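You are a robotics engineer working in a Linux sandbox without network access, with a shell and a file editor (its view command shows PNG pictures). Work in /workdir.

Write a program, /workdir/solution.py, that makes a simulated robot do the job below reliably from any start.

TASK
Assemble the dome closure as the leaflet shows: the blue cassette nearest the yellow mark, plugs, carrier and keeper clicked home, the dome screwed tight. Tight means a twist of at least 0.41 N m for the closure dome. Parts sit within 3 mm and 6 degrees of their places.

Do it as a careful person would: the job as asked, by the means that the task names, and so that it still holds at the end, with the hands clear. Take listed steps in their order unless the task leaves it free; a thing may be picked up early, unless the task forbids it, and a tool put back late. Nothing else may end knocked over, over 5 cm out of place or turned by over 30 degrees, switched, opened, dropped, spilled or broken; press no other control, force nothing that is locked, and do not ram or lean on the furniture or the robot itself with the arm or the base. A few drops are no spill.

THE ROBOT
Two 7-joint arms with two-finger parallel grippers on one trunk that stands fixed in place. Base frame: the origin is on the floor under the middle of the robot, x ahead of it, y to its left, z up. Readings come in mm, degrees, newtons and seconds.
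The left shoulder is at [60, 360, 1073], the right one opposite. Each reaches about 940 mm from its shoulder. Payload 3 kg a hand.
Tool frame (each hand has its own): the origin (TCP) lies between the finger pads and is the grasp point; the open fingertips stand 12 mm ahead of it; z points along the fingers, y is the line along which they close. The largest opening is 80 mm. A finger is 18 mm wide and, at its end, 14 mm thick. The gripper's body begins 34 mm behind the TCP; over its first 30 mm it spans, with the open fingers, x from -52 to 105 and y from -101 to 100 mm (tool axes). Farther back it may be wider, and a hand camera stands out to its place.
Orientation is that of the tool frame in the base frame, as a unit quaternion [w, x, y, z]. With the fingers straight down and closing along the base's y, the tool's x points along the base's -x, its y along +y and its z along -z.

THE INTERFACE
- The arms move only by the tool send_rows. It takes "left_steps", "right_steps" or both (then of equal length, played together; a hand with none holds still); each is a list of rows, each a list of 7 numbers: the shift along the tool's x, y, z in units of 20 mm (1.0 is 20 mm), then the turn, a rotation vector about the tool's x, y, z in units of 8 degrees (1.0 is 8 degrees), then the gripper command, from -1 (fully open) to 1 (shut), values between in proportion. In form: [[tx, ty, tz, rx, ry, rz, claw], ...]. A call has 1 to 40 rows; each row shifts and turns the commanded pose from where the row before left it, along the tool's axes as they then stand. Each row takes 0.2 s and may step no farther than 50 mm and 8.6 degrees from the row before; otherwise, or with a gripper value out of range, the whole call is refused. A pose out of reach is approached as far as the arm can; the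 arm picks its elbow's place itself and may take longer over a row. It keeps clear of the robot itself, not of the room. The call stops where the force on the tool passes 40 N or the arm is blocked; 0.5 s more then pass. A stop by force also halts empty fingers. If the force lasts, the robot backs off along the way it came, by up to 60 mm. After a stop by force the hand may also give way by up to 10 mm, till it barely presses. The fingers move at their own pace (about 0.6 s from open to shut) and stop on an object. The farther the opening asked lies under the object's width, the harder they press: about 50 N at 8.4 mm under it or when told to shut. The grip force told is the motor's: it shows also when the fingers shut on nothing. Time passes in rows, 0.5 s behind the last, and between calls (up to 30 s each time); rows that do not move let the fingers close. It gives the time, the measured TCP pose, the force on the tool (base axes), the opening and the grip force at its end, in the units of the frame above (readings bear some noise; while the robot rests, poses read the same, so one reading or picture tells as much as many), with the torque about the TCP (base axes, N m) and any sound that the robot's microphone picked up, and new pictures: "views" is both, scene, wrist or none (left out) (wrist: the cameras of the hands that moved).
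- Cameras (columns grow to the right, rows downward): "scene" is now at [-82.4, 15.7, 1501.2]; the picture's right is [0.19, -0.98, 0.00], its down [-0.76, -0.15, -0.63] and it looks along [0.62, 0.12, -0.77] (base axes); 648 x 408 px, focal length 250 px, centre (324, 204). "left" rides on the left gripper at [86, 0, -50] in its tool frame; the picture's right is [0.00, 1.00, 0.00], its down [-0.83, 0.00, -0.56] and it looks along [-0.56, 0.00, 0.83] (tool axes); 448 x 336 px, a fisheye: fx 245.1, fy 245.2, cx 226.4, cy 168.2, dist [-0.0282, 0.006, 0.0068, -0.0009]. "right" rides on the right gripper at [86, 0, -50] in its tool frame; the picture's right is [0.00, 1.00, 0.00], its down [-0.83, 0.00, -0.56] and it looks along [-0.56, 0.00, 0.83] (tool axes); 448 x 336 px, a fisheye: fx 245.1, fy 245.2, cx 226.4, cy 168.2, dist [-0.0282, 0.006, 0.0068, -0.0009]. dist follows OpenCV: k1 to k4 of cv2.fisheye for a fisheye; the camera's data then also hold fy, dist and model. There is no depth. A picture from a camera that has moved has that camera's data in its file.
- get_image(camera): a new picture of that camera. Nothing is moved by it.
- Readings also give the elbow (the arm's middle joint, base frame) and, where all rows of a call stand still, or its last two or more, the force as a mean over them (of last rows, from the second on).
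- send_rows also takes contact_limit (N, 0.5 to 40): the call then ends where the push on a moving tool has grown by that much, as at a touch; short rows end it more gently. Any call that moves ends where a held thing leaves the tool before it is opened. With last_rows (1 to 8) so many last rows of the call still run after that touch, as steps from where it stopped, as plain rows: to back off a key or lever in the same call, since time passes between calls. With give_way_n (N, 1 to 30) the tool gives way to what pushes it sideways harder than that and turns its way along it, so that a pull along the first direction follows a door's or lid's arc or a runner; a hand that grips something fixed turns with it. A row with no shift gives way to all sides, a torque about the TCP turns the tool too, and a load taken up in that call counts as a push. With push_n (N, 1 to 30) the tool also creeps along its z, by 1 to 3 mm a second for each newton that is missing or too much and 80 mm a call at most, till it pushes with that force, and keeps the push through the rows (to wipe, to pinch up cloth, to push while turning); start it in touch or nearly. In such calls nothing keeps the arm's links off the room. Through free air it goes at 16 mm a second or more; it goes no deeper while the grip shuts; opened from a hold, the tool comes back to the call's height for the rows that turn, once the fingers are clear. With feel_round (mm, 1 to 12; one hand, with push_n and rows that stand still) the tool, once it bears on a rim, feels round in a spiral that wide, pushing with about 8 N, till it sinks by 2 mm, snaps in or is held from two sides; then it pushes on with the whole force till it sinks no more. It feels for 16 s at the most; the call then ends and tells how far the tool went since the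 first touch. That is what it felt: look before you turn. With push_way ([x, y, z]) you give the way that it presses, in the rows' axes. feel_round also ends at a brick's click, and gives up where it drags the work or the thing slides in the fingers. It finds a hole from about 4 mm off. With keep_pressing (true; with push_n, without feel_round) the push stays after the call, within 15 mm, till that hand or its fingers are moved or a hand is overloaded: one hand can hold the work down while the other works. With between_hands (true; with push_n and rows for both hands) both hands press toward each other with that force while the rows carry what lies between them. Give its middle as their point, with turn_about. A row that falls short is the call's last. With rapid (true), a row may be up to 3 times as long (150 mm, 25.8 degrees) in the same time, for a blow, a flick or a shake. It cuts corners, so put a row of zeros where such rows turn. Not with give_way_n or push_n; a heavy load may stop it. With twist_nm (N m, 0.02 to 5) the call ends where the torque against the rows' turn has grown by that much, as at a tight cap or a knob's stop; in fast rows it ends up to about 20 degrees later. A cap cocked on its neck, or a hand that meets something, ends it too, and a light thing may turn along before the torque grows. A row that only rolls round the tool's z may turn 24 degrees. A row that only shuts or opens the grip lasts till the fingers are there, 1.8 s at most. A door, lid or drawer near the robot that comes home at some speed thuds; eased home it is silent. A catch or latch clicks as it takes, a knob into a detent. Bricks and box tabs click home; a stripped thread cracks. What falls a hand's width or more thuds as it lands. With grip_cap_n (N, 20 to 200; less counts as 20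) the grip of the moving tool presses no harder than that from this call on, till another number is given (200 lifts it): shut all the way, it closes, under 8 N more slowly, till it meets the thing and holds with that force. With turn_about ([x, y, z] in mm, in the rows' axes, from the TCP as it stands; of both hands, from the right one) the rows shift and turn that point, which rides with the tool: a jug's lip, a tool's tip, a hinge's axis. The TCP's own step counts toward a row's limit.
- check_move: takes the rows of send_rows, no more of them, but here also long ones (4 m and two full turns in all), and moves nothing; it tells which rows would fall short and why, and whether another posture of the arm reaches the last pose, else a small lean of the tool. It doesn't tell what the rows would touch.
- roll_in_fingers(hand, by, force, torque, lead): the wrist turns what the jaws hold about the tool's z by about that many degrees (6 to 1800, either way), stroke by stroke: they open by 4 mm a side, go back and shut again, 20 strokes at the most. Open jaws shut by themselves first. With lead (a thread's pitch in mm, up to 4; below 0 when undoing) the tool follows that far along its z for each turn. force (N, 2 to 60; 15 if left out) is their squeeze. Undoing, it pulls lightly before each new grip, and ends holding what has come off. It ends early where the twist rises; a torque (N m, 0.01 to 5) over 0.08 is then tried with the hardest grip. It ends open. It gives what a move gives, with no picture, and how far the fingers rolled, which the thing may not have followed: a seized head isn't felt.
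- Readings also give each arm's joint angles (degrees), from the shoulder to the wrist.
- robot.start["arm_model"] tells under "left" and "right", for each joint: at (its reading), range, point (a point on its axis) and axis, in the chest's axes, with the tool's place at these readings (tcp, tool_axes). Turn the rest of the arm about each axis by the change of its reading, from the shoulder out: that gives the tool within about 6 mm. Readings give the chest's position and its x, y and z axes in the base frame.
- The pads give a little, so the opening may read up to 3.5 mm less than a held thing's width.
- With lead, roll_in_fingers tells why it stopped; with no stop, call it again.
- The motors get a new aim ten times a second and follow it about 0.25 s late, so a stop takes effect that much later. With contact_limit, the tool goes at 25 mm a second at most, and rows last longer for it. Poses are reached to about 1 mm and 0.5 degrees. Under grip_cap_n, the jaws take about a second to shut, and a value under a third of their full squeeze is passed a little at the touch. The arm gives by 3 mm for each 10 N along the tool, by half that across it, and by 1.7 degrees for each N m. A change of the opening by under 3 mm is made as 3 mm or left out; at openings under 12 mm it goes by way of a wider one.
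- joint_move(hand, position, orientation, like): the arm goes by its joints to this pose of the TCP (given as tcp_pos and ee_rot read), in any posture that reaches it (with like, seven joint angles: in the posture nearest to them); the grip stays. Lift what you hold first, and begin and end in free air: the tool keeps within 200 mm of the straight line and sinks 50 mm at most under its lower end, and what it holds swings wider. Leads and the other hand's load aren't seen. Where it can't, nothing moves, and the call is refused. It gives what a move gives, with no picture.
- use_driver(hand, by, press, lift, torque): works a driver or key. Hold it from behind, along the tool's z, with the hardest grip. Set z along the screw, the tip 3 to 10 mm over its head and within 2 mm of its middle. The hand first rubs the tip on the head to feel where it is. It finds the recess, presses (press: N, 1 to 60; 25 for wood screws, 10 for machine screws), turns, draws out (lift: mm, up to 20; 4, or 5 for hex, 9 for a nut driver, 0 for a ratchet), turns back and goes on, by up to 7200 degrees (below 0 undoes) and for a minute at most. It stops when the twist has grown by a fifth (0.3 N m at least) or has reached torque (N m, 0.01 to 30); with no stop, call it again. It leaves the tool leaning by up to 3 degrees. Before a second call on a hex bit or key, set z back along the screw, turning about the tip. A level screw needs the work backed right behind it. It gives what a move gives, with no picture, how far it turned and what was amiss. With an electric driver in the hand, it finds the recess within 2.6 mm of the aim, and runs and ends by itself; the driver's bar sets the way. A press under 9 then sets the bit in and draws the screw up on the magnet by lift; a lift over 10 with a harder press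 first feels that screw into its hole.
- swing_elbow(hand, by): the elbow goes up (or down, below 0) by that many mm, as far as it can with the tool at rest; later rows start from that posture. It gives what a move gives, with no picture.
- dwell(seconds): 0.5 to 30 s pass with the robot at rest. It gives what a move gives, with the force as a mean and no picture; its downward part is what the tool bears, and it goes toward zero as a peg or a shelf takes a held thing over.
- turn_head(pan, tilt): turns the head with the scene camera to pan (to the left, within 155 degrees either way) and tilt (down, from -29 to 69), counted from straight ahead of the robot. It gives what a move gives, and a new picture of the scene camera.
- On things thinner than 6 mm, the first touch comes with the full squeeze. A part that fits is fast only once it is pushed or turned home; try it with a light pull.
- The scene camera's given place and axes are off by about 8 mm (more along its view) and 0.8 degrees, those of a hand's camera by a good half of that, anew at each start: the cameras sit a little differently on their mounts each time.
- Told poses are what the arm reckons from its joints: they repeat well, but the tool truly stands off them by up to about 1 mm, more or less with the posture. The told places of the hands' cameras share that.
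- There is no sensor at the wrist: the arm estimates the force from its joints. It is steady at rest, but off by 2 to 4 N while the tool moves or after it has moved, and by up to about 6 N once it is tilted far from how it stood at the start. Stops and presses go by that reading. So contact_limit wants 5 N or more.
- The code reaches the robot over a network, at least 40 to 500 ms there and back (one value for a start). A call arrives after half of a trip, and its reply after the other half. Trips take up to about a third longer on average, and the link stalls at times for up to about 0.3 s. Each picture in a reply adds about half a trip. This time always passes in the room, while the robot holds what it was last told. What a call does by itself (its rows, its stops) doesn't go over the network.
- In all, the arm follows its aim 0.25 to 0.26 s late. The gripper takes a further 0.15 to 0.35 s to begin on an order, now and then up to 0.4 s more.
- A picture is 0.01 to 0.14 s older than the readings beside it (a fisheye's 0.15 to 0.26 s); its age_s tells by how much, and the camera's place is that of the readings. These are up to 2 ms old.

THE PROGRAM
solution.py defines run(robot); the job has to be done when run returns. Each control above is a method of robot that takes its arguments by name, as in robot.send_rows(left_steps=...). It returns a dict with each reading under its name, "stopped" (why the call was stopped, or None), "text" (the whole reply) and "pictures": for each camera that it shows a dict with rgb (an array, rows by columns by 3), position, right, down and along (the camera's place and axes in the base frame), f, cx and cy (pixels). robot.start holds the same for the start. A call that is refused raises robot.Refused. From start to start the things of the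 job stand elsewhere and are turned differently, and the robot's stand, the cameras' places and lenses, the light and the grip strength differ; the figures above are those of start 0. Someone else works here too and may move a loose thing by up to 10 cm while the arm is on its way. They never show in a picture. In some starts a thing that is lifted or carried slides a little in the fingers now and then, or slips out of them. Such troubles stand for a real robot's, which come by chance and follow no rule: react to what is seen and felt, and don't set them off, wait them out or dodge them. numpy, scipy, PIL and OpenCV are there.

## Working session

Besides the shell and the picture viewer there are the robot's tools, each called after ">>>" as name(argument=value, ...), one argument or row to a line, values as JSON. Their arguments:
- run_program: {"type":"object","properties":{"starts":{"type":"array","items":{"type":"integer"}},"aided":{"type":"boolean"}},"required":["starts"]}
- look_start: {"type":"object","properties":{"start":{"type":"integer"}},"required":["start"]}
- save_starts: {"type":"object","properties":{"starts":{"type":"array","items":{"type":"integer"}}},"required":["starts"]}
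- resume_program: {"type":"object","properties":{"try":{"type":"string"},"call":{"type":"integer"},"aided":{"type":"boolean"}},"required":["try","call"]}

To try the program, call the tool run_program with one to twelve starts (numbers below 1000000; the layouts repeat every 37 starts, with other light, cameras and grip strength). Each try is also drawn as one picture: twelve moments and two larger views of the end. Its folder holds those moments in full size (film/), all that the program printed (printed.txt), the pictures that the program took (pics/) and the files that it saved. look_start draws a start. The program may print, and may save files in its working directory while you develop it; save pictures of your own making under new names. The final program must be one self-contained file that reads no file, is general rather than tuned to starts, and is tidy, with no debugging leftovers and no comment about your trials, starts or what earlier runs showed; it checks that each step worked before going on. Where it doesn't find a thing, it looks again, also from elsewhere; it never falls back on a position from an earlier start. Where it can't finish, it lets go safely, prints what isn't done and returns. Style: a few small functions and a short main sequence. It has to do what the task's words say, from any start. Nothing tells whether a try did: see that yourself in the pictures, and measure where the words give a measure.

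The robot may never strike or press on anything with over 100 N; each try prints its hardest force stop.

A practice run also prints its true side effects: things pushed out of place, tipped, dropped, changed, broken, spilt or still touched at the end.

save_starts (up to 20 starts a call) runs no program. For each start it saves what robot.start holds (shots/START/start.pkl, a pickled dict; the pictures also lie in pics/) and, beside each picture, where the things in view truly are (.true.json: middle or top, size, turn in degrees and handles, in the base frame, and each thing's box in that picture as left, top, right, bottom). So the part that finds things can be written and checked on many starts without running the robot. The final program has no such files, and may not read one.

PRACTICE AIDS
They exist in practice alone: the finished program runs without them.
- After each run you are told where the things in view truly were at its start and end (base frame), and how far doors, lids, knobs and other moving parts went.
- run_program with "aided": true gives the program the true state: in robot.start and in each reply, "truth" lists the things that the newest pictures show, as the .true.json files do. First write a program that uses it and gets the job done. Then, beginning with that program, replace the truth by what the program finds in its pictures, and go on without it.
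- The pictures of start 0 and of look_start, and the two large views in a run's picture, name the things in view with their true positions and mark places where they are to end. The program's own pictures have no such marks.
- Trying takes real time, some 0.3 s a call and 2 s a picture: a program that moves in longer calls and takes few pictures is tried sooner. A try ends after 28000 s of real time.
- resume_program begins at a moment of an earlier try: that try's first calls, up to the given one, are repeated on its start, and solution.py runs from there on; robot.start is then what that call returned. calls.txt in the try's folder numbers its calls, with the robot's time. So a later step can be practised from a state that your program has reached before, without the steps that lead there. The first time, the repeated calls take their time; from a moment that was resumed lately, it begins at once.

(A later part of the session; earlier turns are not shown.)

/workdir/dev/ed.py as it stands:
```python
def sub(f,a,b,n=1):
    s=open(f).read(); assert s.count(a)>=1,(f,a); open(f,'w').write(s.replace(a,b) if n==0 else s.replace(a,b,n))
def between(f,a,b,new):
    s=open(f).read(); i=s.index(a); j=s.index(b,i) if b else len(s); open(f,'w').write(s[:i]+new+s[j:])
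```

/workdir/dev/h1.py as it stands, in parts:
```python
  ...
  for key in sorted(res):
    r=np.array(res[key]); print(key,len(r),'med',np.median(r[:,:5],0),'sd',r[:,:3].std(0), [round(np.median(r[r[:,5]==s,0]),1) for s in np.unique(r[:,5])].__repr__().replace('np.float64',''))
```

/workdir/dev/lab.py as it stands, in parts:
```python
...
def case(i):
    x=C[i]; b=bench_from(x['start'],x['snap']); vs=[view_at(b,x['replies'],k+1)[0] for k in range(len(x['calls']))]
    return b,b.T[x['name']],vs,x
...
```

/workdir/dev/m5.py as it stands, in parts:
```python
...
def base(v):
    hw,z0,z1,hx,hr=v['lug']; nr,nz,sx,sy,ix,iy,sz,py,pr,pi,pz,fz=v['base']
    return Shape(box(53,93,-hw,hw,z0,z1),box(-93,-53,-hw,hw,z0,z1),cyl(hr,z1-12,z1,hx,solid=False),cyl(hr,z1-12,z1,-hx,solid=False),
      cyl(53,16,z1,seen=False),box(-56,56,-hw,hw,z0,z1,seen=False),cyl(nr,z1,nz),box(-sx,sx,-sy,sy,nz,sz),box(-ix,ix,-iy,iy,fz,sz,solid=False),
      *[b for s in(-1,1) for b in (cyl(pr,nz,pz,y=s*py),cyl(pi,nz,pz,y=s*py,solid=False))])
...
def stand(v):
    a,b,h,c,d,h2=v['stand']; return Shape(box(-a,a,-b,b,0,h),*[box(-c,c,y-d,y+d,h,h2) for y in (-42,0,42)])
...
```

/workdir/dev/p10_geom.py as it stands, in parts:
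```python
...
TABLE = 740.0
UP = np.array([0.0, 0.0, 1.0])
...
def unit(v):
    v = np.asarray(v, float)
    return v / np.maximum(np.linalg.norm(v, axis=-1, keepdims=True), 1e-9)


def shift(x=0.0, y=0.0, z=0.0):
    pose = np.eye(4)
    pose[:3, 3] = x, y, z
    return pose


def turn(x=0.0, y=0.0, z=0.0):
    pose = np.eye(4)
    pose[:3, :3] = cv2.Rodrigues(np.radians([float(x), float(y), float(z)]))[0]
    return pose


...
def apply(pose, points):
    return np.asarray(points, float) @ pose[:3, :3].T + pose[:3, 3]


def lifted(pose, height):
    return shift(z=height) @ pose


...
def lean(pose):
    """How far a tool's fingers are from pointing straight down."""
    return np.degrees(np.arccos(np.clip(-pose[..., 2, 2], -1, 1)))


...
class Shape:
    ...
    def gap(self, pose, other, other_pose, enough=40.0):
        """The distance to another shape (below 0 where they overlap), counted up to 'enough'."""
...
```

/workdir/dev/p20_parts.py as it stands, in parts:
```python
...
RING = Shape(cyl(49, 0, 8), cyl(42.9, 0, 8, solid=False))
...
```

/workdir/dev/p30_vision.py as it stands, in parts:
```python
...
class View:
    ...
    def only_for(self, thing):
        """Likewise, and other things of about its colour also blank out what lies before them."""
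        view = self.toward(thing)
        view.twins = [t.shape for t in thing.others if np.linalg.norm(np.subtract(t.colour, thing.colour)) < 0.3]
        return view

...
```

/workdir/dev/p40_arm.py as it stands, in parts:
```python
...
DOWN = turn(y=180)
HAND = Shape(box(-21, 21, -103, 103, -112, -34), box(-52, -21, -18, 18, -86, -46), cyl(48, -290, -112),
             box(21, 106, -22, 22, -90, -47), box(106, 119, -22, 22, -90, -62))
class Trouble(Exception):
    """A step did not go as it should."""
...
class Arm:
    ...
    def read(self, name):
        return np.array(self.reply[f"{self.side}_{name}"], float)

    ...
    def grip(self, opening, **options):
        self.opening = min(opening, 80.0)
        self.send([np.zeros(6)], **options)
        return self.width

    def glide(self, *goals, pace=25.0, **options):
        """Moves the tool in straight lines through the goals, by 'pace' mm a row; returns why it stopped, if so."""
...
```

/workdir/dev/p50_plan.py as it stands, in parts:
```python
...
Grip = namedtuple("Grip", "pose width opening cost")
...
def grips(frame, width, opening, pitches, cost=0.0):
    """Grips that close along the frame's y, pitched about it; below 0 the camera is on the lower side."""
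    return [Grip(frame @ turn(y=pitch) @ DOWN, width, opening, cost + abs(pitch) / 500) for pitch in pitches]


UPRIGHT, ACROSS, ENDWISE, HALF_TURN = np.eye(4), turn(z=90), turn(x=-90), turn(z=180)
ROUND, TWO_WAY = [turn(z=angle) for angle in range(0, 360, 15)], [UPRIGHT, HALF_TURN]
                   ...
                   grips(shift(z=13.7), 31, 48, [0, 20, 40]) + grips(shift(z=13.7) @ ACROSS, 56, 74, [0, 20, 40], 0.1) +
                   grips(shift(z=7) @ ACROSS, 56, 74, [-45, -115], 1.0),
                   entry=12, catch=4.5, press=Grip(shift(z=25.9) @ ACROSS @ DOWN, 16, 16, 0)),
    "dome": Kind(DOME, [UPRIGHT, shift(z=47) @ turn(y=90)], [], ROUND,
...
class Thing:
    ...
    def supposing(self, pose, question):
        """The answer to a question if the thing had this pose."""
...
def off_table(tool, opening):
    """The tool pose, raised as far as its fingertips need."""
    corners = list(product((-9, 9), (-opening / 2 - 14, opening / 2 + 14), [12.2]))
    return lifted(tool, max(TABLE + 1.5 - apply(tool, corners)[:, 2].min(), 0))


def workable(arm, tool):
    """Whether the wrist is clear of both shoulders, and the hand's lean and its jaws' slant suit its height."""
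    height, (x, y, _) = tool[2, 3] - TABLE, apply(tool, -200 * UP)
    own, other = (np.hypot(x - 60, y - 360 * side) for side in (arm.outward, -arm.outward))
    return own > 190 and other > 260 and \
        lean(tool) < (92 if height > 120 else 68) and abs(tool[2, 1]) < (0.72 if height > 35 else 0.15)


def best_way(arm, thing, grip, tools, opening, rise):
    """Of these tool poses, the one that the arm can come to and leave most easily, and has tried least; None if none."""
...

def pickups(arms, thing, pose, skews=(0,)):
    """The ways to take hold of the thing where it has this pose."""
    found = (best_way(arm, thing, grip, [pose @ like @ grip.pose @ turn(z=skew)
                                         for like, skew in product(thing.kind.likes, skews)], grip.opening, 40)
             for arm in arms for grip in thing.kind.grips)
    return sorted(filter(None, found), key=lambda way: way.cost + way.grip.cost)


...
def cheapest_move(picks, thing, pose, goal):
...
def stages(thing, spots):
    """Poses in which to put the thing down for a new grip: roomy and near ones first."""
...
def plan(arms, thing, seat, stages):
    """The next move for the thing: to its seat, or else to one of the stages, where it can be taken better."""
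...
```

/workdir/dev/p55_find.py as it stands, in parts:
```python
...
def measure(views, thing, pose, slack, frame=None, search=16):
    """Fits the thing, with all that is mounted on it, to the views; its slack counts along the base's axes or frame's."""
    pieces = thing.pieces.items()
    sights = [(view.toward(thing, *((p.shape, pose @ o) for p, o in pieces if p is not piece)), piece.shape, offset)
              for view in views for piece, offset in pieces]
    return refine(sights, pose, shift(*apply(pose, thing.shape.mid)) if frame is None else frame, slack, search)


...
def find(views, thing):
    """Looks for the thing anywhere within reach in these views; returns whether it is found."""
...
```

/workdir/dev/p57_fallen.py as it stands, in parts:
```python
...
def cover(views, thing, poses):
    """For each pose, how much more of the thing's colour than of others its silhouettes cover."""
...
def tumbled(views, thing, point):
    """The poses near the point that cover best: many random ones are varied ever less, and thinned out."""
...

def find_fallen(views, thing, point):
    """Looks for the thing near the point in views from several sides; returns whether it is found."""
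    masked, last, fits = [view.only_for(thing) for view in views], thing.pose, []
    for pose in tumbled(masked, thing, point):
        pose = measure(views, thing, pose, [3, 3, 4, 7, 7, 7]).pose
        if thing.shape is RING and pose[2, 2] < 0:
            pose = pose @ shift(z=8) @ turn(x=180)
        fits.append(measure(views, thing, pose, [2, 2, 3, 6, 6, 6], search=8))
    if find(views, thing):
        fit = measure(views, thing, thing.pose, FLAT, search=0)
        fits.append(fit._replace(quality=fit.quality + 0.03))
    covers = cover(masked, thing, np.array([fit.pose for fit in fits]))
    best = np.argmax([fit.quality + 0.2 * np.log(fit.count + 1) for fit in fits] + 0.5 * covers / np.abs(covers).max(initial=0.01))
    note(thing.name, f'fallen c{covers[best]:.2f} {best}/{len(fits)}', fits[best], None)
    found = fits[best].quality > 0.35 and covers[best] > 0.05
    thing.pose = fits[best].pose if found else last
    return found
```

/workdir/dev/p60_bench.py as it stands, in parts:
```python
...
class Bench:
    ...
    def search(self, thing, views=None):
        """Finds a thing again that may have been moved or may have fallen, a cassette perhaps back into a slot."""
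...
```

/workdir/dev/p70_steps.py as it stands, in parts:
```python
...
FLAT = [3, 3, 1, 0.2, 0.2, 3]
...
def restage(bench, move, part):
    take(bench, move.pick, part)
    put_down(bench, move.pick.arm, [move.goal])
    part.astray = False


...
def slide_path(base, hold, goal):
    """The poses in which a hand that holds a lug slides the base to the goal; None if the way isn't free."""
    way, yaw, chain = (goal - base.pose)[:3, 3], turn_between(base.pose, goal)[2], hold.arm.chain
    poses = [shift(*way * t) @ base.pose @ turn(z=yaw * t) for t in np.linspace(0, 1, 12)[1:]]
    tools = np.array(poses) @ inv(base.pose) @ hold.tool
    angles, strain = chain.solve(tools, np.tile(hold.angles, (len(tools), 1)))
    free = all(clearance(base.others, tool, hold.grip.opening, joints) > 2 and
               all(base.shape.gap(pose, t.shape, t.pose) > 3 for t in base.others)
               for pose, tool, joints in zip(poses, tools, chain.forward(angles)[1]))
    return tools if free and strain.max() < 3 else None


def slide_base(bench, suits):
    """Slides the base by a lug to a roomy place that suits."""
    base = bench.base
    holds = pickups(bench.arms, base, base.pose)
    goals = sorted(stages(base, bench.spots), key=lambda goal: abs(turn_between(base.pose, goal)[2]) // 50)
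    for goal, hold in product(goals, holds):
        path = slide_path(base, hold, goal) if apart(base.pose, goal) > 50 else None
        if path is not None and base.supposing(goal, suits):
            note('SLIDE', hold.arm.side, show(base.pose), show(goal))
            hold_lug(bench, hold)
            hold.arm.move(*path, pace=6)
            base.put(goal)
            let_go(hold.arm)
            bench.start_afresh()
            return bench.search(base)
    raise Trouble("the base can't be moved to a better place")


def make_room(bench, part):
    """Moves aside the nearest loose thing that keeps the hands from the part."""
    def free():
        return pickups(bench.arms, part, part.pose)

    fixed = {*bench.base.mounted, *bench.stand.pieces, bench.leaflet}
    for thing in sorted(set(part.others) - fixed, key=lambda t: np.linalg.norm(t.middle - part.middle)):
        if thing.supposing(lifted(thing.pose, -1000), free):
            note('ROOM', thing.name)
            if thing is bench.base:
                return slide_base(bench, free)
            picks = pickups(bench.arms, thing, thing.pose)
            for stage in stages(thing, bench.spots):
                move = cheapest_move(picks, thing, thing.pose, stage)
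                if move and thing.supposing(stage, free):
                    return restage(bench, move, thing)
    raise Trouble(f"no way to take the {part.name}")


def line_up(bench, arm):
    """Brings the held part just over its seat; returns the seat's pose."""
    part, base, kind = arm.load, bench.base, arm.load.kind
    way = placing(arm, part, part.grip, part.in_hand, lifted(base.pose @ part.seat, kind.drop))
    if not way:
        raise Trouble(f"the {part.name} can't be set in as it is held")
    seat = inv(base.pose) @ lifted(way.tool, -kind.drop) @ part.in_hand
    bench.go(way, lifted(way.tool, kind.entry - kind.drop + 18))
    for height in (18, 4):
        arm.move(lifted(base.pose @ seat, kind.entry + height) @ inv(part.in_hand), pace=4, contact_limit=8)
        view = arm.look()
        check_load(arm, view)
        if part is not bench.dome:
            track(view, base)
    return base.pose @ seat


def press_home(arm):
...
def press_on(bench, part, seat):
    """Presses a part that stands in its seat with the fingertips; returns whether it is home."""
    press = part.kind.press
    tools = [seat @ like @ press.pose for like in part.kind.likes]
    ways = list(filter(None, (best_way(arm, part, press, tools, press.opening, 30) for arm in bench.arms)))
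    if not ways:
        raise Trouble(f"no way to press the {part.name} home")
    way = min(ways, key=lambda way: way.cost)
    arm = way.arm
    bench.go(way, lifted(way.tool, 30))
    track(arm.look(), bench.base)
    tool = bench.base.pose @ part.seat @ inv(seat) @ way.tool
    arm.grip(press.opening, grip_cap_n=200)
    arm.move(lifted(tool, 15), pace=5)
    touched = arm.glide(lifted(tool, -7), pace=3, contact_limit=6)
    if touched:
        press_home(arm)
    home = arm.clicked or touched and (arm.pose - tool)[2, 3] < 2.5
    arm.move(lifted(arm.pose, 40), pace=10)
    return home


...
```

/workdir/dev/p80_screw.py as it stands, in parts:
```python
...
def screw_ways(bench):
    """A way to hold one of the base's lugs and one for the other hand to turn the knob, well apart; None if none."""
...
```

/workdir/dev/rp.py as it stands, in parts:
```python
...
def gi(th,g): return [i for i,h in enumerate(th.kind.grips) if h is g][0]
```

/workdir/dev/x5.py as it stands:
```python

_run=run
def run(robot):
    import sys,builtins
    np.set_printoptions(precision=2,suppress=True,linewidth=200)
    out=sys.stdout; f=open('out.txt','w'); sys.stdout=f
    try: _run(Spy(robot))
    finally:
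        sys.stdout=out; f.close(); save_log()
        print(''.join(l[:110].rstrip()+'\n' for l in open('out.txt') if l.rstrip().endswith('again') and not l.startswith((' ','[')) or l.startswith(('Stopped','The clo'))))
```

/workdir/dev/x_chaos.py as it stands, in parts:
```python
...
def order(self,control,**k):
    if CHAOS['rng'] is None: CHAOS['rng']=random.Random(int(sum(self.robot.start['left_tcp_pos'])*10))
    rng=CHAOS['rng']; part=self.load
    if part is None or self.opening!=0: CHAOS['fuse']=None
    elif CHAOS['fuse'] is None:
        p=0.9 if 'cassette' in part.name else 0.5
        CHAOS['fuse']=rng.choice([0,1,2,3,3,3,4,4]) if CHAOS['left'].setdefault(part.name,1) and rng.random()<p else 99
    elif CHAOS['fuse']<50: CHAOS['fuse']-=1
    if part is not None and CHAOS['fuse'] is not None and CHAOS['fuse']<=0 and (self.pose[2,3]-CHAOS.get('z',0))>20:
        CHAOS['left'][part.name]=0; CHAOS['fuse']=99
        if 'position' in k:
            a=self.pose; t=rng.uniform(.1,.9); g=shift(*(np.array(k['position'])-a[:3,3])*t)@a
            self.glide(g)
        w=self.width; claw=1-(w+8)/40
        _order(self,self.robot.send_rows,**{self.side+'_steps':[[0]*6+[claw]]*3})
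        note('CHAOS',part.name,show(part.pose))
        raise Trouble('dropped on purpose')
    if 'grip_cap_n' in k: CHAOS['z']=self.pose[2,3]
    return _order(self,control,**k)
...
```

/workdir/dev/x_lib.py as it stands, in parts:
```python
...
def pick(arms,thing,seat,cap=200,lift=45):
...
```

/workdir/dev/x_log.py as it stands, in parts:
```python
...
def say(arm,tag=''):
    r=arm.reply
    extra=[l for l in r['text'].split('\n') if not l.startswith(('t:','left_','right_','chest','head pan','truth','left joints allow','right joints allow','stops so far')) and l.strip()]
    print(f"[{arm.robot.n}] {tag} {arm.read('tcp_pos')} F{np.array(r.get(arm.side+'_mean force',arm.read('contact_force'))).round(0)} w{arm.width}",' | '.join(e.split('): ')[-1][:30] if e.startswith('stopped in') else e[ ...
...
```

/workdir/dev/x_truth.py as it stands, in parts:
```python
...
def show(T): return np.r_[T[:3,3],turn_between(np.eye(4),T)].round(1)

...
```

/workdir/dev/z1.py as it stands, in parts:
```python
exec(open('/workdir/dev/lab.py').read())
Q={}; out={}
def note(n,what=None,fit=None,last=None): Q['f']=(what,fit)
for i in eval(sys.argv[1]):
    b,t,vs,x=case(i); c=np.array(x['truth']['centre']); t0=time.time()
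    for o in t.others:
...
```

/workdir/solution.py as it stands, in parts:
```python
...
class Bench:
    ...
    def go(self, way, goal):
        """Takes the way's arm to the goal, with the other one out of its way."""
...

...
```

View /tmp/a.png

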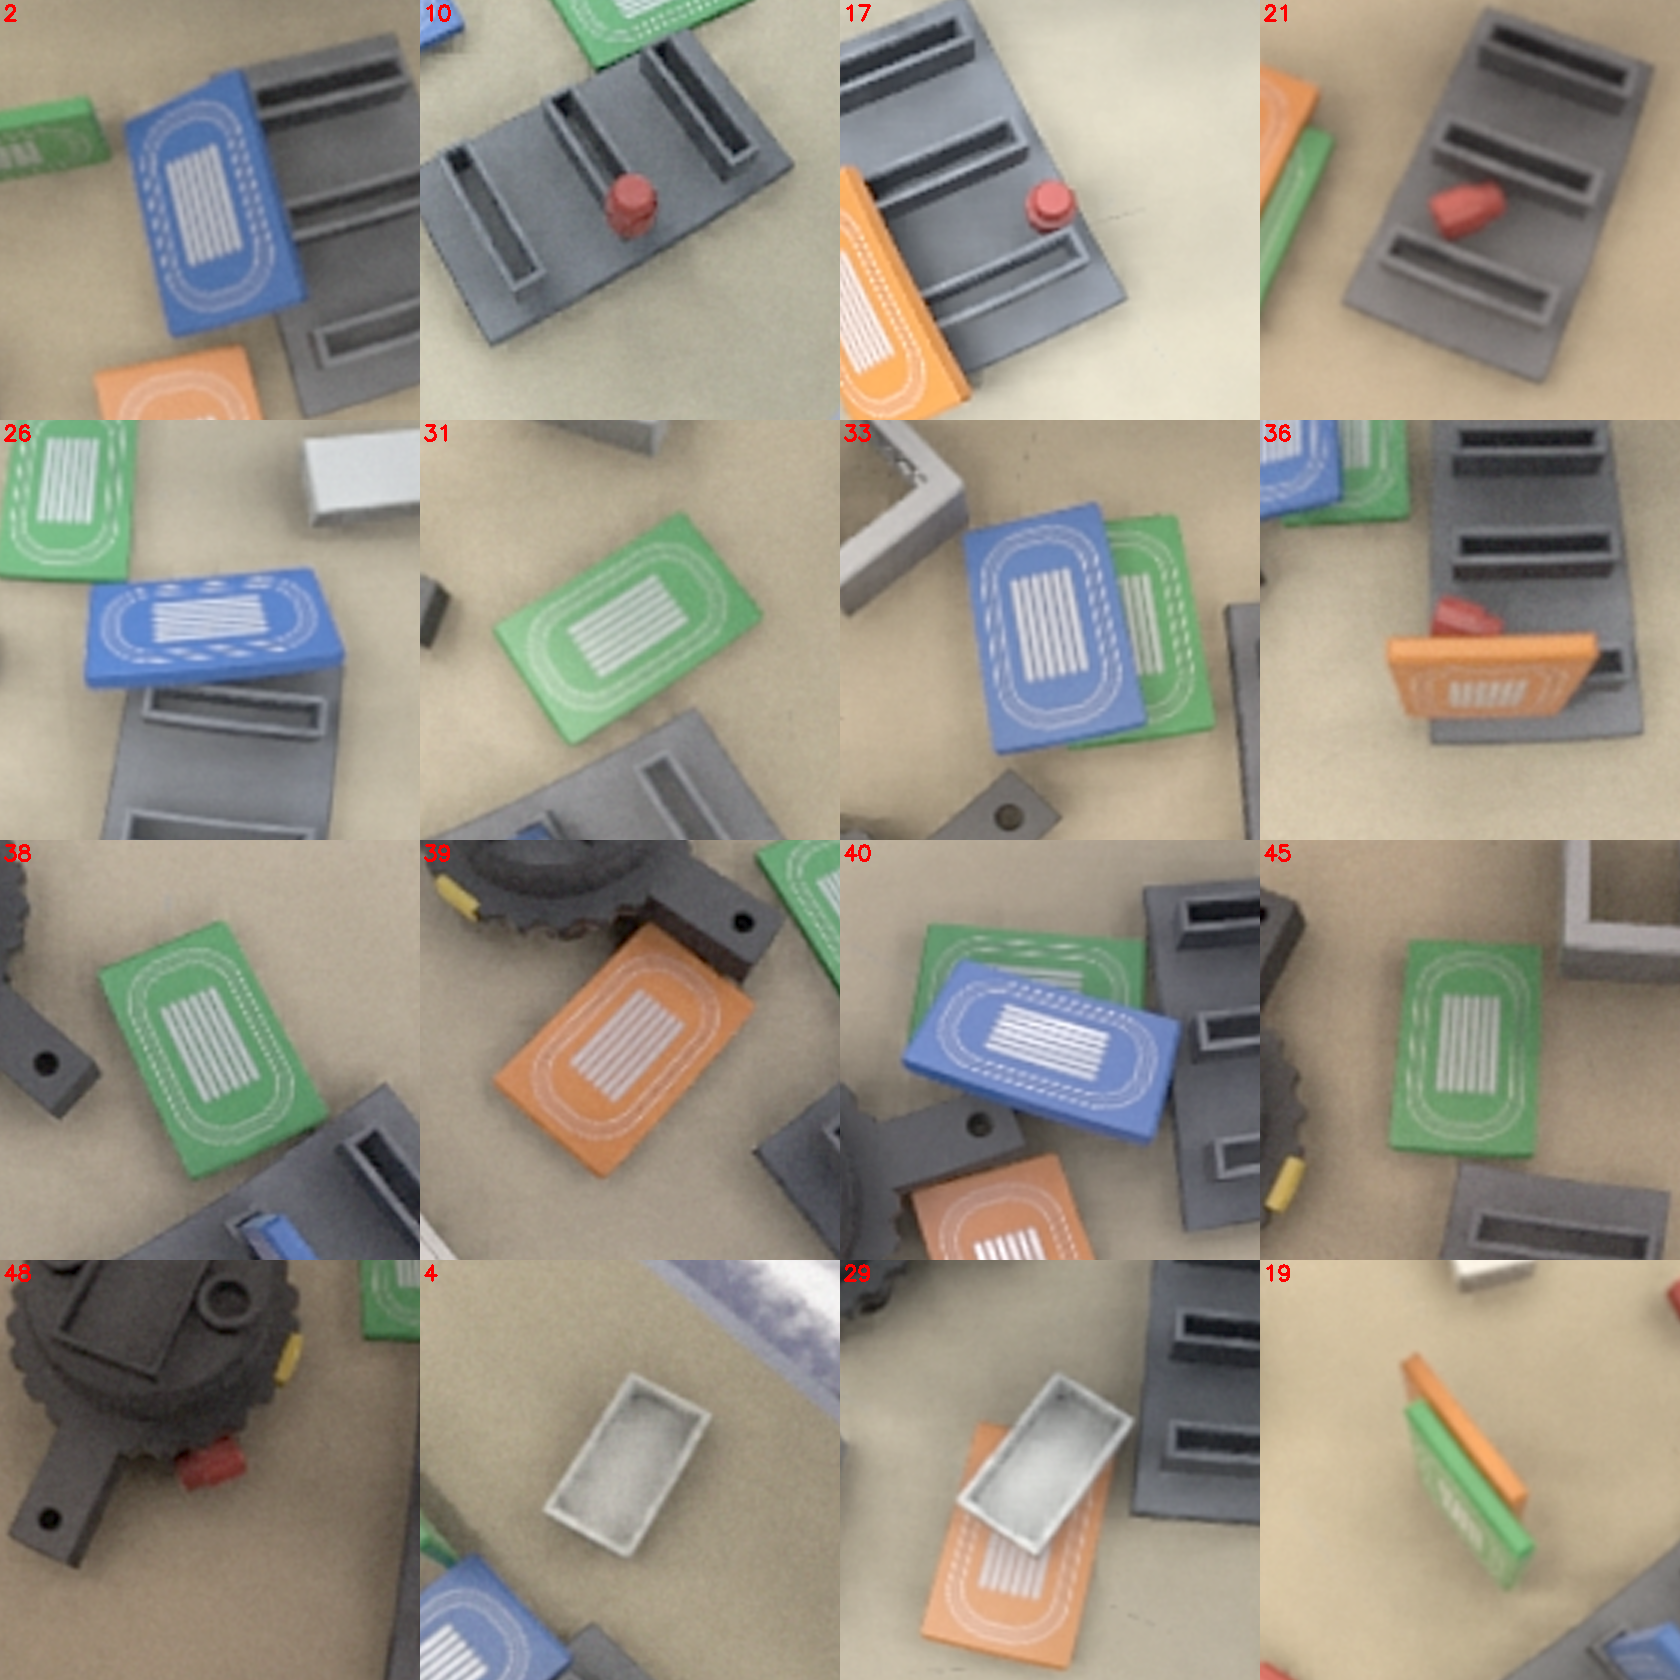

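```bash
cd /workdir/dev; export OMP_NUM_THREADS=1 OPENBLAS_NUM_THREADS=1
python - <<'E'
from ed import *
between('p57_fallen.py','def find_fallen',None,'''def levelled(shape, pose):
    """The pose, tipped about the shape's middle till it lies on its nearest side."""
    axes = np.vstack([pose[:3, :3].T, -pose[:3, :3].T])
    axis = axes[axes[:, 2].argmax()]
    tip = turn(*unit(np.cross(axis, UP)) * np.degrees(np.arccos(min(axis[2], 1))))
    return shift(*apply(pose, shape.mid)) @ tip @ shift(*-apply(pose, shape.mid)) @ pose


def find_fallen(views, thing, point):
    """Looks for the thing near the point in views from several sides; returns whether it is found."""
    masked, last, fits = [view.only_for(thing) for view in views], thing.pose, []
    for pose in tumbled(masked, thing, point):
        pose = pose @ shift(z=8) @ turn(x=180) if thing.shape is RING and pose[2, 2] < 0 else pose
        for start, tilt in ((pose, 7), (levelled(thing.shape, pose), 0.3)):
            rough = measure(views, thing, start, [3, 3, 4, tilt, tilt, 7])
            fits.append(measure(views, thing, rough.pose, [2, 2, 3, tilt, tilt, 6], search=8))
    if find(views, thing):
        fits.append(measure(views, thing, thing.pose, FLAT, search=0))
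    covers = cover(masked, thing, np.array([fit.pose for fit in fits]))
    merits = [fit.quality + 0.2 * np.log(fit.count + 1) + 0.06 * (np.abs(fit.pose[2, :3]).max() > 0.9997) for fit in fits]
    best = np.argmax(merits + 0.5 * covers / np.abs(covers).max(initial=0.01))
    note(thing.name, f'fallen c{covers[best]:.2f} {best}/{len(fits)}', fits[best], None)
    found = fits[best].quality > 0.35 and covers[best] > 0.05
    thing.pose = fits[best].pose if found else last
    return found
''')
sub('p50_plan.py','''def pickups(arms,''','''def easiest(arms, thing, grip, tools, rise):
    """The best way of any of the arms to one of these tool poses; None if none."""
    ways = (best_way(arm, thing, grip, tools, grip.opening, rise) for arm in arms)
    return min(filter(None, ways), key=lambda way: way.cost, default=None)


def pickups(arms,''')
sub('p70_steps.py','''    ways = list(filter(None, (best_way(arm, part, press, tools, press.opening, 30) for arm in bench.arms)))
    if not ways:
        raise Trouble(f"no way to press the {part.name} home")
    way = min(ways, key=lambda way: way.cost)
''','''    way = easiest(bench.arms, part, press, tools, 30)
    if not way:
        raise Trouble(f"no way to press the {part.name} home")
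''')
sub('p70_steps.py','''               all(base.shape.gap(pose, t.shape, t.pose) > 3 for t in base.others)
''','''               all(base.shape.gap(pose, t.shape, t.pose) >= base.shape.gap(base.pose, t.shape, t.pose, 3) for t in base.others)
''')
sub('p70_steps.py','''"""Slides the base by a lug to a roomy place that suits."""''','''"""Slides the base by a lug to a roomy place that suits; returns whether there is one."""''')
between('p70_steps.py','''            return bench.search(base)''','''def line_up''','''            bench.search(base)
            return True
    return False


def drag(bench, part):
    """Drags the part toward its roomiest side, with the shut fingertips on its top."""
    def room(pull):
        return sum(min(part.shape.gap(shift(*pull / k) @ part.pose, t.shape, t.pose) for t in part.others) for k in (1, 2, 4))

    pull, points = max((40 * like[:3, 0] for like in ROUND), key=room), apply(part.pose, part.shape.cloud)
    top = points[np.argmax(points[:, 2] - np.hypot(*(points - part.middle - pull / 4).T[:2]))]
    way = easiest(bench.arms, part, Grip(None, 1, 0, 0), [shift(*top + 13 * UP) @ like @ DOWN for like in ROUND], 50)
    if not way:
        raise Trouble(f"no way to take the {part.name}")
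    note('DRAG', part.name, pull, top)
    bench.go(way, lifted(way.tool, 50))
    way.arm.grip(0)
    part.astray = True
    way.arm.glide(lifted(way.tool, -8), pace=4, contact_limit=6)
    way.arm.glide(shift(*pull) @ way.arm.pose, pace=4, push_n=8)
    say(way.arm, 'dragged')
    way.arm.move(lifted(way.arm.pose, 60), pace=10)


def make_room(bench, part):
    """Moves aside the nearest loose thing that keeps the hands from the part, or else the part itself."""
    def free():
        return pickups(bench.arms, part, part.pose)

    fixed = {*bench.base.mounted, *bench.stand.pieces, bench.leaflet}
    for thing in sorted(set(part.others) - fixed, key=lambda t: np.linalg.norm(t.middle - part.middle)):
        if not thing.supposing(lifted(thing.pose, -1000), free):
            continue
        note('ROOM', thing.name)
        if thing is not bench.base:
            picks = pickups(bench.arms, thing, thing.pose)
            for move in filter(None, (cheapest_move(picks, thing, thing.pose, stage) for stage in stages(thing, bench.spots))):
                if thing.supposing(move.goal, free):
                    return restage(bench, move, thing)
        elif slide_base(bench, free):
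            return None
    return drag(bench, part)


''')
sub('p80_screw.py','''    if not ways:
        return slide_base(bench, lambda: screw_ways(bench))
''','''    if not ways:
        if not slide_base(bench, lambda: screw_ways(bench)):
            raise Trouble("the base can't be moved to where both hands reach it")
        return False
''')
E
python z1.py "range(0,26)" a > /tmp/z1a.txt & python z1.py "range(26,52)" b > /tmp/z1b.txt; wait; cat /tmp/z1a.txt /tmp/z1b.txt | sed 's/np.float64//; s/np.//'
```

```text
0 green c hint 0/4 True c0.46 11/33 q0.60 E[-0. -0.  0.] z24 t90/90 (4, (2.0), False_) 19s
1 orange  hint 0/2 True c0.72 3/33 q0.71 E[-1.  0. -1.] z3 t90/90 (2, (2.4), True_) 14s
2 blue ca hint 0/3 True c1.13 12/33 q0.65 E[-1. -0. -1.] z16 t90/90 None 14s
3 second  hint 1/3 True c0.96 19/33 q0.76 E[-1. -0.  2.] z8 t90/90 (8, (2.6), False_) 14s
4 keeper  hint 0/5 True c0.69 7/33 q0.63 E[-0.  1.  2.] z7 t180/180 None 14s
5 carrier hint 0/4 True c0.51 0/32 q0.60 E[-0. -1.  1.] z28 t90/90 (8, (2.5), False_) 18s
6 green c hint 0/4 True c0.38 12/33 q0.64 E[-1. -1. -0.] z40 t179/0 (0, (0.4), True_) 12s
7 orange  hint 0/4 True c0.37 29/33 q0.64 E[-1. -0. -0.] z40 t180/0 (1, (0.2), True_) 14s
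8 blue ca hint 0/3 True c1.07 1/33 q0.80 E[-1. -0.  0.] z9 t90/90 (3, (3.7), False_) 14s
9 first p hint 1/4 True c0.83 31/33 q0.74 E[-0. -0.  0.] z8 t90/90 (8, (2.8), False_) 18s
10 second  hint 0/3 True c0.74 32/33 q0.70 E[121. -38. -29.] z37 t90/180 (8, (2.7), False_) 16s
11 keeper  hint 0/5 True c0.81 32/33 q0.62 E[ 1. -0. -0.] z7 t0/0 (0, (0.2), True_) 13s
12 green c hint 0/4 True c0.47 10/33 q0.76 E[-0.  0.  2.] z24 t90/90 (4, (2.3), False_) 19s
13 orange  hint 0/3 True c0.37 2/33 q0.66 E[0. 1. 1.] z48 t0/0 (0, (0.2), True_) 16s
14 blue ca hint 3/4 True c0.18 32/33 q0.83 E[-1.  0. -1.] z25 t90/90 (4, (1.8), False_) 17s
15 ring    hint 0/3 True c0.91 12/32 q0.69 E[ 1. -0.  1.] z36 t44/43 (0, (3.3), True_) 25s
16 dome    hint 0/4 True c1.48 24/32 q0.60 E[-1. -0. -1.] z54 t96/96 (2, (0.7), True_) 19s
17 second  hint 0/4 True c0.79 8/32 q0.72 E[-2.  1. -2.] z19 t173/180 None 11s
18 green c hint 0/4 True c0.37 4/33 q0.64 E[-0. -0. -3.] z40 t180/0 (1, (0.5), True_) 14s
19 orange  hint 0/4 False c-0.03 3/33 q0.51 E[ 1. -1. -3.] z40 t180/0 None 13s
20 blue ca hint 1/4 True c0.33 1/33 q0.63 E[ 0.  1. -0.] z24 t90/90 (4, (1.8), False_) 22s
21 second  hint 1/4 True c0.99 23/33 q0.54 E[ 0.  0. -0.] z16 t90/90 None 14s
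22 first p hint 0/3 True c0.69 3/33 q0.80 E[ 1.  0. -2.] z8 t90/90 (9, (3.0), False_) 11s
23 dome    hint 0/5 True c1.49 12/32 q0.66 E[ 0. -0. -1.] z53 t101/100 (2, (0.5), True_) 25s
24 green c hint 0/4 True c0.39 8/33 q0.57 E[ 1. -1. -2.] z40 t179/1 (0, (0.2), True_) 12s
25 orange  hint 0/4 True c0.34 22/33 q0.67 E[ 0. -1. -1.] z40 t1/1 (1, (0.2), True_) 11s
26 blue ca hint 0/3 True c1.05 2/33 q0.81 E[-1. -0. -2.] z17 t90/90 None 13s
27 dome    hint 0/4 True c1.46 5/33 q0.77 E[ 0.  0. -0.] z46 t90/90 (3, (0.4), True_) 18s
28 carrier hint 1/4 True c0.56 26/33 q0.61 E[-1. -1. -1.] z15 t90/90 (5, (1.7), False_) 17s
29 keeper  hint 0/3 True c0.73 10/33 q0.55 E[-1. -0.  2.] z13 t62/180 (6, (1.7), True_) 13s
30 ring    hint 1/3 True c0.74 22/32 q0.74 E[-0.  0. -1.] z41 t33/33 (0, (2.5), True_) 18s
31 green c hint 0/5 True c0.77 32/33 q0.76 E[-0.  0.  0.] z3 t90/90 None 13s
32 orange  hint 0/3 True c0.31 25/33 q0.70 E[-0.  1. -1.] z48 t180/0 (1, (0.2), True_) 12s
33 blue ca hint 0/3 True c0.90 24/33 q0.64 E[ 0.  1. -2.] z9 t90/91 (3, (2.8), False_) 18s
34 second  hint 0/4 True c0.90 19/33 q0.69 E[-0.  0.  1.] z8 t90/90 (0, (1.1), True_) 12s
35 carrier hint 0/4 True c0.42 20/33 q0.64 E[-0. -0.  0.] z15 t90/90 (7, (2.3), False_) 19s
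36 first p hint 1/2 True c0.81 13/33 q0.44 E[ 0. -0.  2.] z16 t90/90 None 13s
37 ring    hint 0/3 True c1.13 4/32 q0.67 E[-0.  1.  0.] z20 t18/18 (0, (2.0), True_) 15s
38 green c hint 0/5 True c0.84 32/33 q0.73 E[ 0. -0. -0.] z3 t90/90 None 15s
39 orange  hint 0/3 True c0.67 5/33 q0.71 E[-1. -2.  1.] z3 t90/90 None 18s
40 blue ca hint 0/4 True c1.13 14/33 q0.75 E[-0. -0.  0.] z20 t89/88 None 16s
41 ring    hint 0/2 True c1.10 26/32 q0.71 E[-1.  1.  0.] z19 t12/10 (0, (1.6), True_) 22s
42 dome    hint 0/5 True c1.28 32/33 q0.66 E[-0. -0.  0.] z47 t90/90 (4, (3.7), True_) 14s
43 keeper  hint 0/4 True c0.87 32/33 q0.76 E[-0.  1.  0.] z7 t0/0 (2, (0.6), True_) 14s
44 carrier hint 1/5 True c0.60 7/33 q0.72 E[0. 0. 1.] z15 t90/90 (0, (1.8), True_) 18s
45 green c hint 0/3 True c0.81 13/33 q0.55 E[0. 1. 1.] z3 t90/90 None 15s
46 orange  hint 1/3 True c0.51 8/33 q0.71 E[-0. -1. -1.] z8 t96/97 (3, (3.0), False_) 17s
47 blue ca hint 0/3 True c0.72 18/32 q0.63 E[ 1.  0. -1.] z48 t1/0 (0, (0.2), True_) 15s
48 second  hint 0/3 True c0.54 25/33 q0.46 E[-0.  0.  1.] z8 t90/90 None 17s
49 dome    hint 0/4 True c1.39 27/33 q0.76 E[-0. -0.  0.] z47 t90/90 (2, (0.3), True_) 21s
50 carrier hint 0/3 True c0.35 3/33 q0.71 E[-0. -0.  1.] z15 t90/90 (8, (1.9), False_) 16s
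51 ring    hint 1/3 True c1.10 24/32 q0.64 E[-0.  1.  1.] z33 t4/4 (0, (0.9), True_) 15s
```

```bash
cd /workdir/dev; export OMP_NUM_THREADS=1 OPENBLAS_NUM_THREADS=1
cat > z3.py <<'E'
exec(open('/workdir/dev/lab.py').read())
P={**pickle.load(open('/tmp/z1_a.pkl','rb')),**pickle.load(open('/tmp/z1_b.pkl','rb'))}
b,t,vs,x=case(4); t.pose=P[4]; print(show(t.pose))
for p in (-115,-125,-135,-150,180,150,135,125,115):
  for z in (7,4):
    g=grips(shift(z=z)@ACROSS,56,74,[p])[0]
    for like in TWO_WAY:
        tool=t.pose@like@g.pose; T=off_table(tool,74)
        print(p,z,round(float(lean(tool))),'rise',round(T[2,3]-tool[2,3],1),'hand',round(apply(T,HAND.skin)[:,2].min()-TABLE),[ (a.side,workable(a,tool),bool(best_way(a,t,g,[tool],74,40))) for a in b.arms])
print(sorted((round(t.shape.gap(t.pose,o.shape,o.pose,200)),o.name) for o in t.others)[:4])
E
python z3.py
```

```text
[394.6  54.7 756.3 -89.2 156.4  -0. ]
-115 7 65 rise 5.5 hand -13 [('left', np.True_, False), ('right', np.True_, False)]
-115 7 65 rise 5.5 hand -13 [('left', np.True_, False), ('right', np.True_, False)]
-115 4 65 rise 2.5 hand -13 [('left', np.True_, False), ('right', np.True_, False)]
-115 4 65 rise 2.5 hand -13 [('left', np.True_, False), ('right', np.True_, False)]
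-125 7 55 rise 6.6 hand 0 [('left', np.True_, False), ('right', np.True_, False)]
-125 7 55 rise 6.6 hand 0 [('left', np.True_, False), ('right', np.True_, False)]
-125 4 55 rise 3.6 hand 0 [('left', np.True_, False), ('right', np.True_, False)]
-125 4 55 rise 3.6 hand 0 [('left', np.True_, False), ('right', np.True_, False)]
-135 7 45 rise 7.2 hand 12 [('left', np.True_, True), ('right', np.True_, True)]
-135 7 45 rise 7.2 hand 12 [('left', np.True_, False), ('right', np.True_, False)]
-135 4 45 rise 4.2 hand 12 [('left', np.True_, True), ('right', np.True_, True)]
-135 4 45 rise 4.2 hand 12 [('left', np.True_, False), ('right', np.True_, False)]
-150 7 30 rise 7.3 hand 30 [('left', np.True_, True), ('right', np.True_, True)]
-150 7 30 rise 7.3 hand 30 [('left', np.True_, True), ('right', np.True_, True)]
-150 4 30 rise 4.3 hand 30 [('left', np.True_, True), ('right', np.True_, True)]
-150 4 30 rise 4.3 hand 30 [('left', np.True_, True), ('right', np.True_, True)]
180 7 0 rise 4.4 hand 48 [('left', np.True_, True), ('right', np.True_, True)]
180 7 0 rise 4.4 hand 48 [('left', np.True_, True), ('right', np.True_, True)]
180 4 0 rise 1.4 hand 48 [('left', np.True_, True), ('right', np.True_, True)]
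180 4 0 rise 1.4 hand 48 [('left', np.True_, True), ('right', np.True_, True)]
150 7 30 rise 7.3 hand 4 [('left', np.True_, True), ('right', np.True_, True)]
150 7 30 rise 7.3 hand 4 [('left', np.True_, True), ('right', np.True_, True)]
150 4 30 rise 4.3 hand 4 [('left', np.True_, True), ('right', np.True_, True)]
150 4 30 rise 4.3 hand 4 [('left', np.True_, True), ('right', np.True_, True)]
135 7 45 rise 7.2 hand -25 [('left', np.True_, False), ('right', np.True_, False)]
135 7 45 rise 7.2 hand -25 [('left', np.True_, False), ('right', np.True_, False)]
135 4 45 rise 4.2 hand -25 [('left', np.True_, False), ('right', np.True_, False)]
135 4 45 rise 4.2 hand -25 [('left', np.True_, False), ('right', np.True_, False)]
125 7 55 rise 6.6 hand -46 [('left', np.True_, False), ('right', np.True_, False)]
125 7 55 rise 6.6 hand -46 [('left', np.True_, False), ('right', np.True_, False)]
125 4 55 rise 3.6 hand -46 [('left', np.True_, False), ('right', np.True_, False)]
125 4 55 rise 3.6 hand -46 [('left', np.True_, False), ('right', np.True_, False)]
115 7 65 rise 5.5 hand -67 [('left', np.True_, False), ('right', np.True_, False)]
115 7 65 rise 5.5 hand -67 [('left', np.True_, False), ('right', np.True_, False)]
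115 4 65 rise 2.5 hand -67 [('left', np.True_, False), ('right', np.True_, False)]
115 4 65 rise 2.5 hand -67 [('left', np.True_, False), ('right', np.True_, False)]
[(22, 'stand'), (114, 'base'), (200, 'carrier'), (200, 'dome')]
```

```bash
cd /workdir/dev; export OMP_NUM_THREADS=1 OPENBLAS_NUM_THREADS=1
python - <<'E'
from ed import *
sub('p50_plan.py','[-45, -115], 1.0)','[-45, -127], 1.0)')
sub('p50_plan.py','''press=Grip(shift(z=25.9) @ ACROSS @ DOWN, 16, 16, 0)),''','''press=Grip(shift(z=25.9) @ ACROSS @ DOWN, 16, 16, 0), tips=[turn(x=97)]),''')
E
cat > z3.py <<'E'
exec(open('/workdir/dev/lab.py').read())
for i in (4,11,43):
  b,t,vs,x=case(i); c=x['truth']['centre']
  for yaw in (0,60,120):
    for rest in (shift(z=13.7)@turn(x=180),t.kind.rests[1]):
        t.pose=shift(c[0],c[1],TABLE)@turn(z=yaw)@rest; t0=time.time()
        m=plan(b.arms,t,lifted(b.base.pose@t.seat,t.kind.drop),stages(t,b.spots))
        print(i,yaw,round(rest[2,2]),m and (gi(t,m.pick.grip),round(float(m.cost),1),m.goal[2].round(2)),f'{time.time()-t0:.0f}s',flush=True)
E
python z3.py
```

```text
4 0 -1 (7, 5.8, array([  0.  ,   0.99,  -0.12, 756.95])) 4s
4 0 0 (6, 1.7, array([ -0.  ,  -0.  ,   1.  , 864.25])) 0s
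4 60 -1 (7, 5.5, array([  0.  ,   0.99,  -0.12, 756.95])) 5s
4 60 0 (6, 1.5, array([ -0.  ,  -0.  ,   1.  , 864.25])) 0s
4 120 -1 (7, 6.5, array([  0.  ,   0.99,  -0.12, 756.95])) 5s
4 120 0 None 0s
11 0 -1 (7, 4.8, array([  0.  ,   0.99,  -0.12, 756.95])) 2s
11 0 0 (6, 1.5, array([ -0.  ,  -0.  ,   1.  , 864.29])) 0s
11 60 -1 (7, 5.3, array([  0.  ,   0.99,  -0.12, 756.95])) 1s
11 60 0 None 0s
11 120 -1 (7, 4.8, array([  0.  ,   0.99,  -0.12, 756.95])) 1s
11 120 0 None 0s
43 0 -1 (7, 6.4, array([  0.  ,   0.99,  -0.12, 756.95])) 3s
43 0 0 (6, 1.6, array([  0.  ,   0.  ,   1.  , 864.29])) 0s
43 60 -1 (7, 6.3, array([  0.  ,   0.99,  -0.12, 756.95])) 5s
43 60 0 None 0s
43 120 -1 (7, 7.4, array([  0.  ,   0.99,  -0.12, 756.95])) 2s
43 120 0 None 0s
```

```bash
cd /workdir/dev; python - <<'E'
from ed import *
sub('p50_plan.py','[-45, -127], 1.0)','[-45, -90, -127], 1.0)')
sub('x_chaos.py',"""        raise Trouble('dropped on purpose')
""","""        self.reply=dict(self.reply,stopped='dropped on purpose'); return self.reply['stopped']
""")
E
./build.sh x_truth.py x_log.py x_chaos.py x5.py
```

```text
(no output)
```

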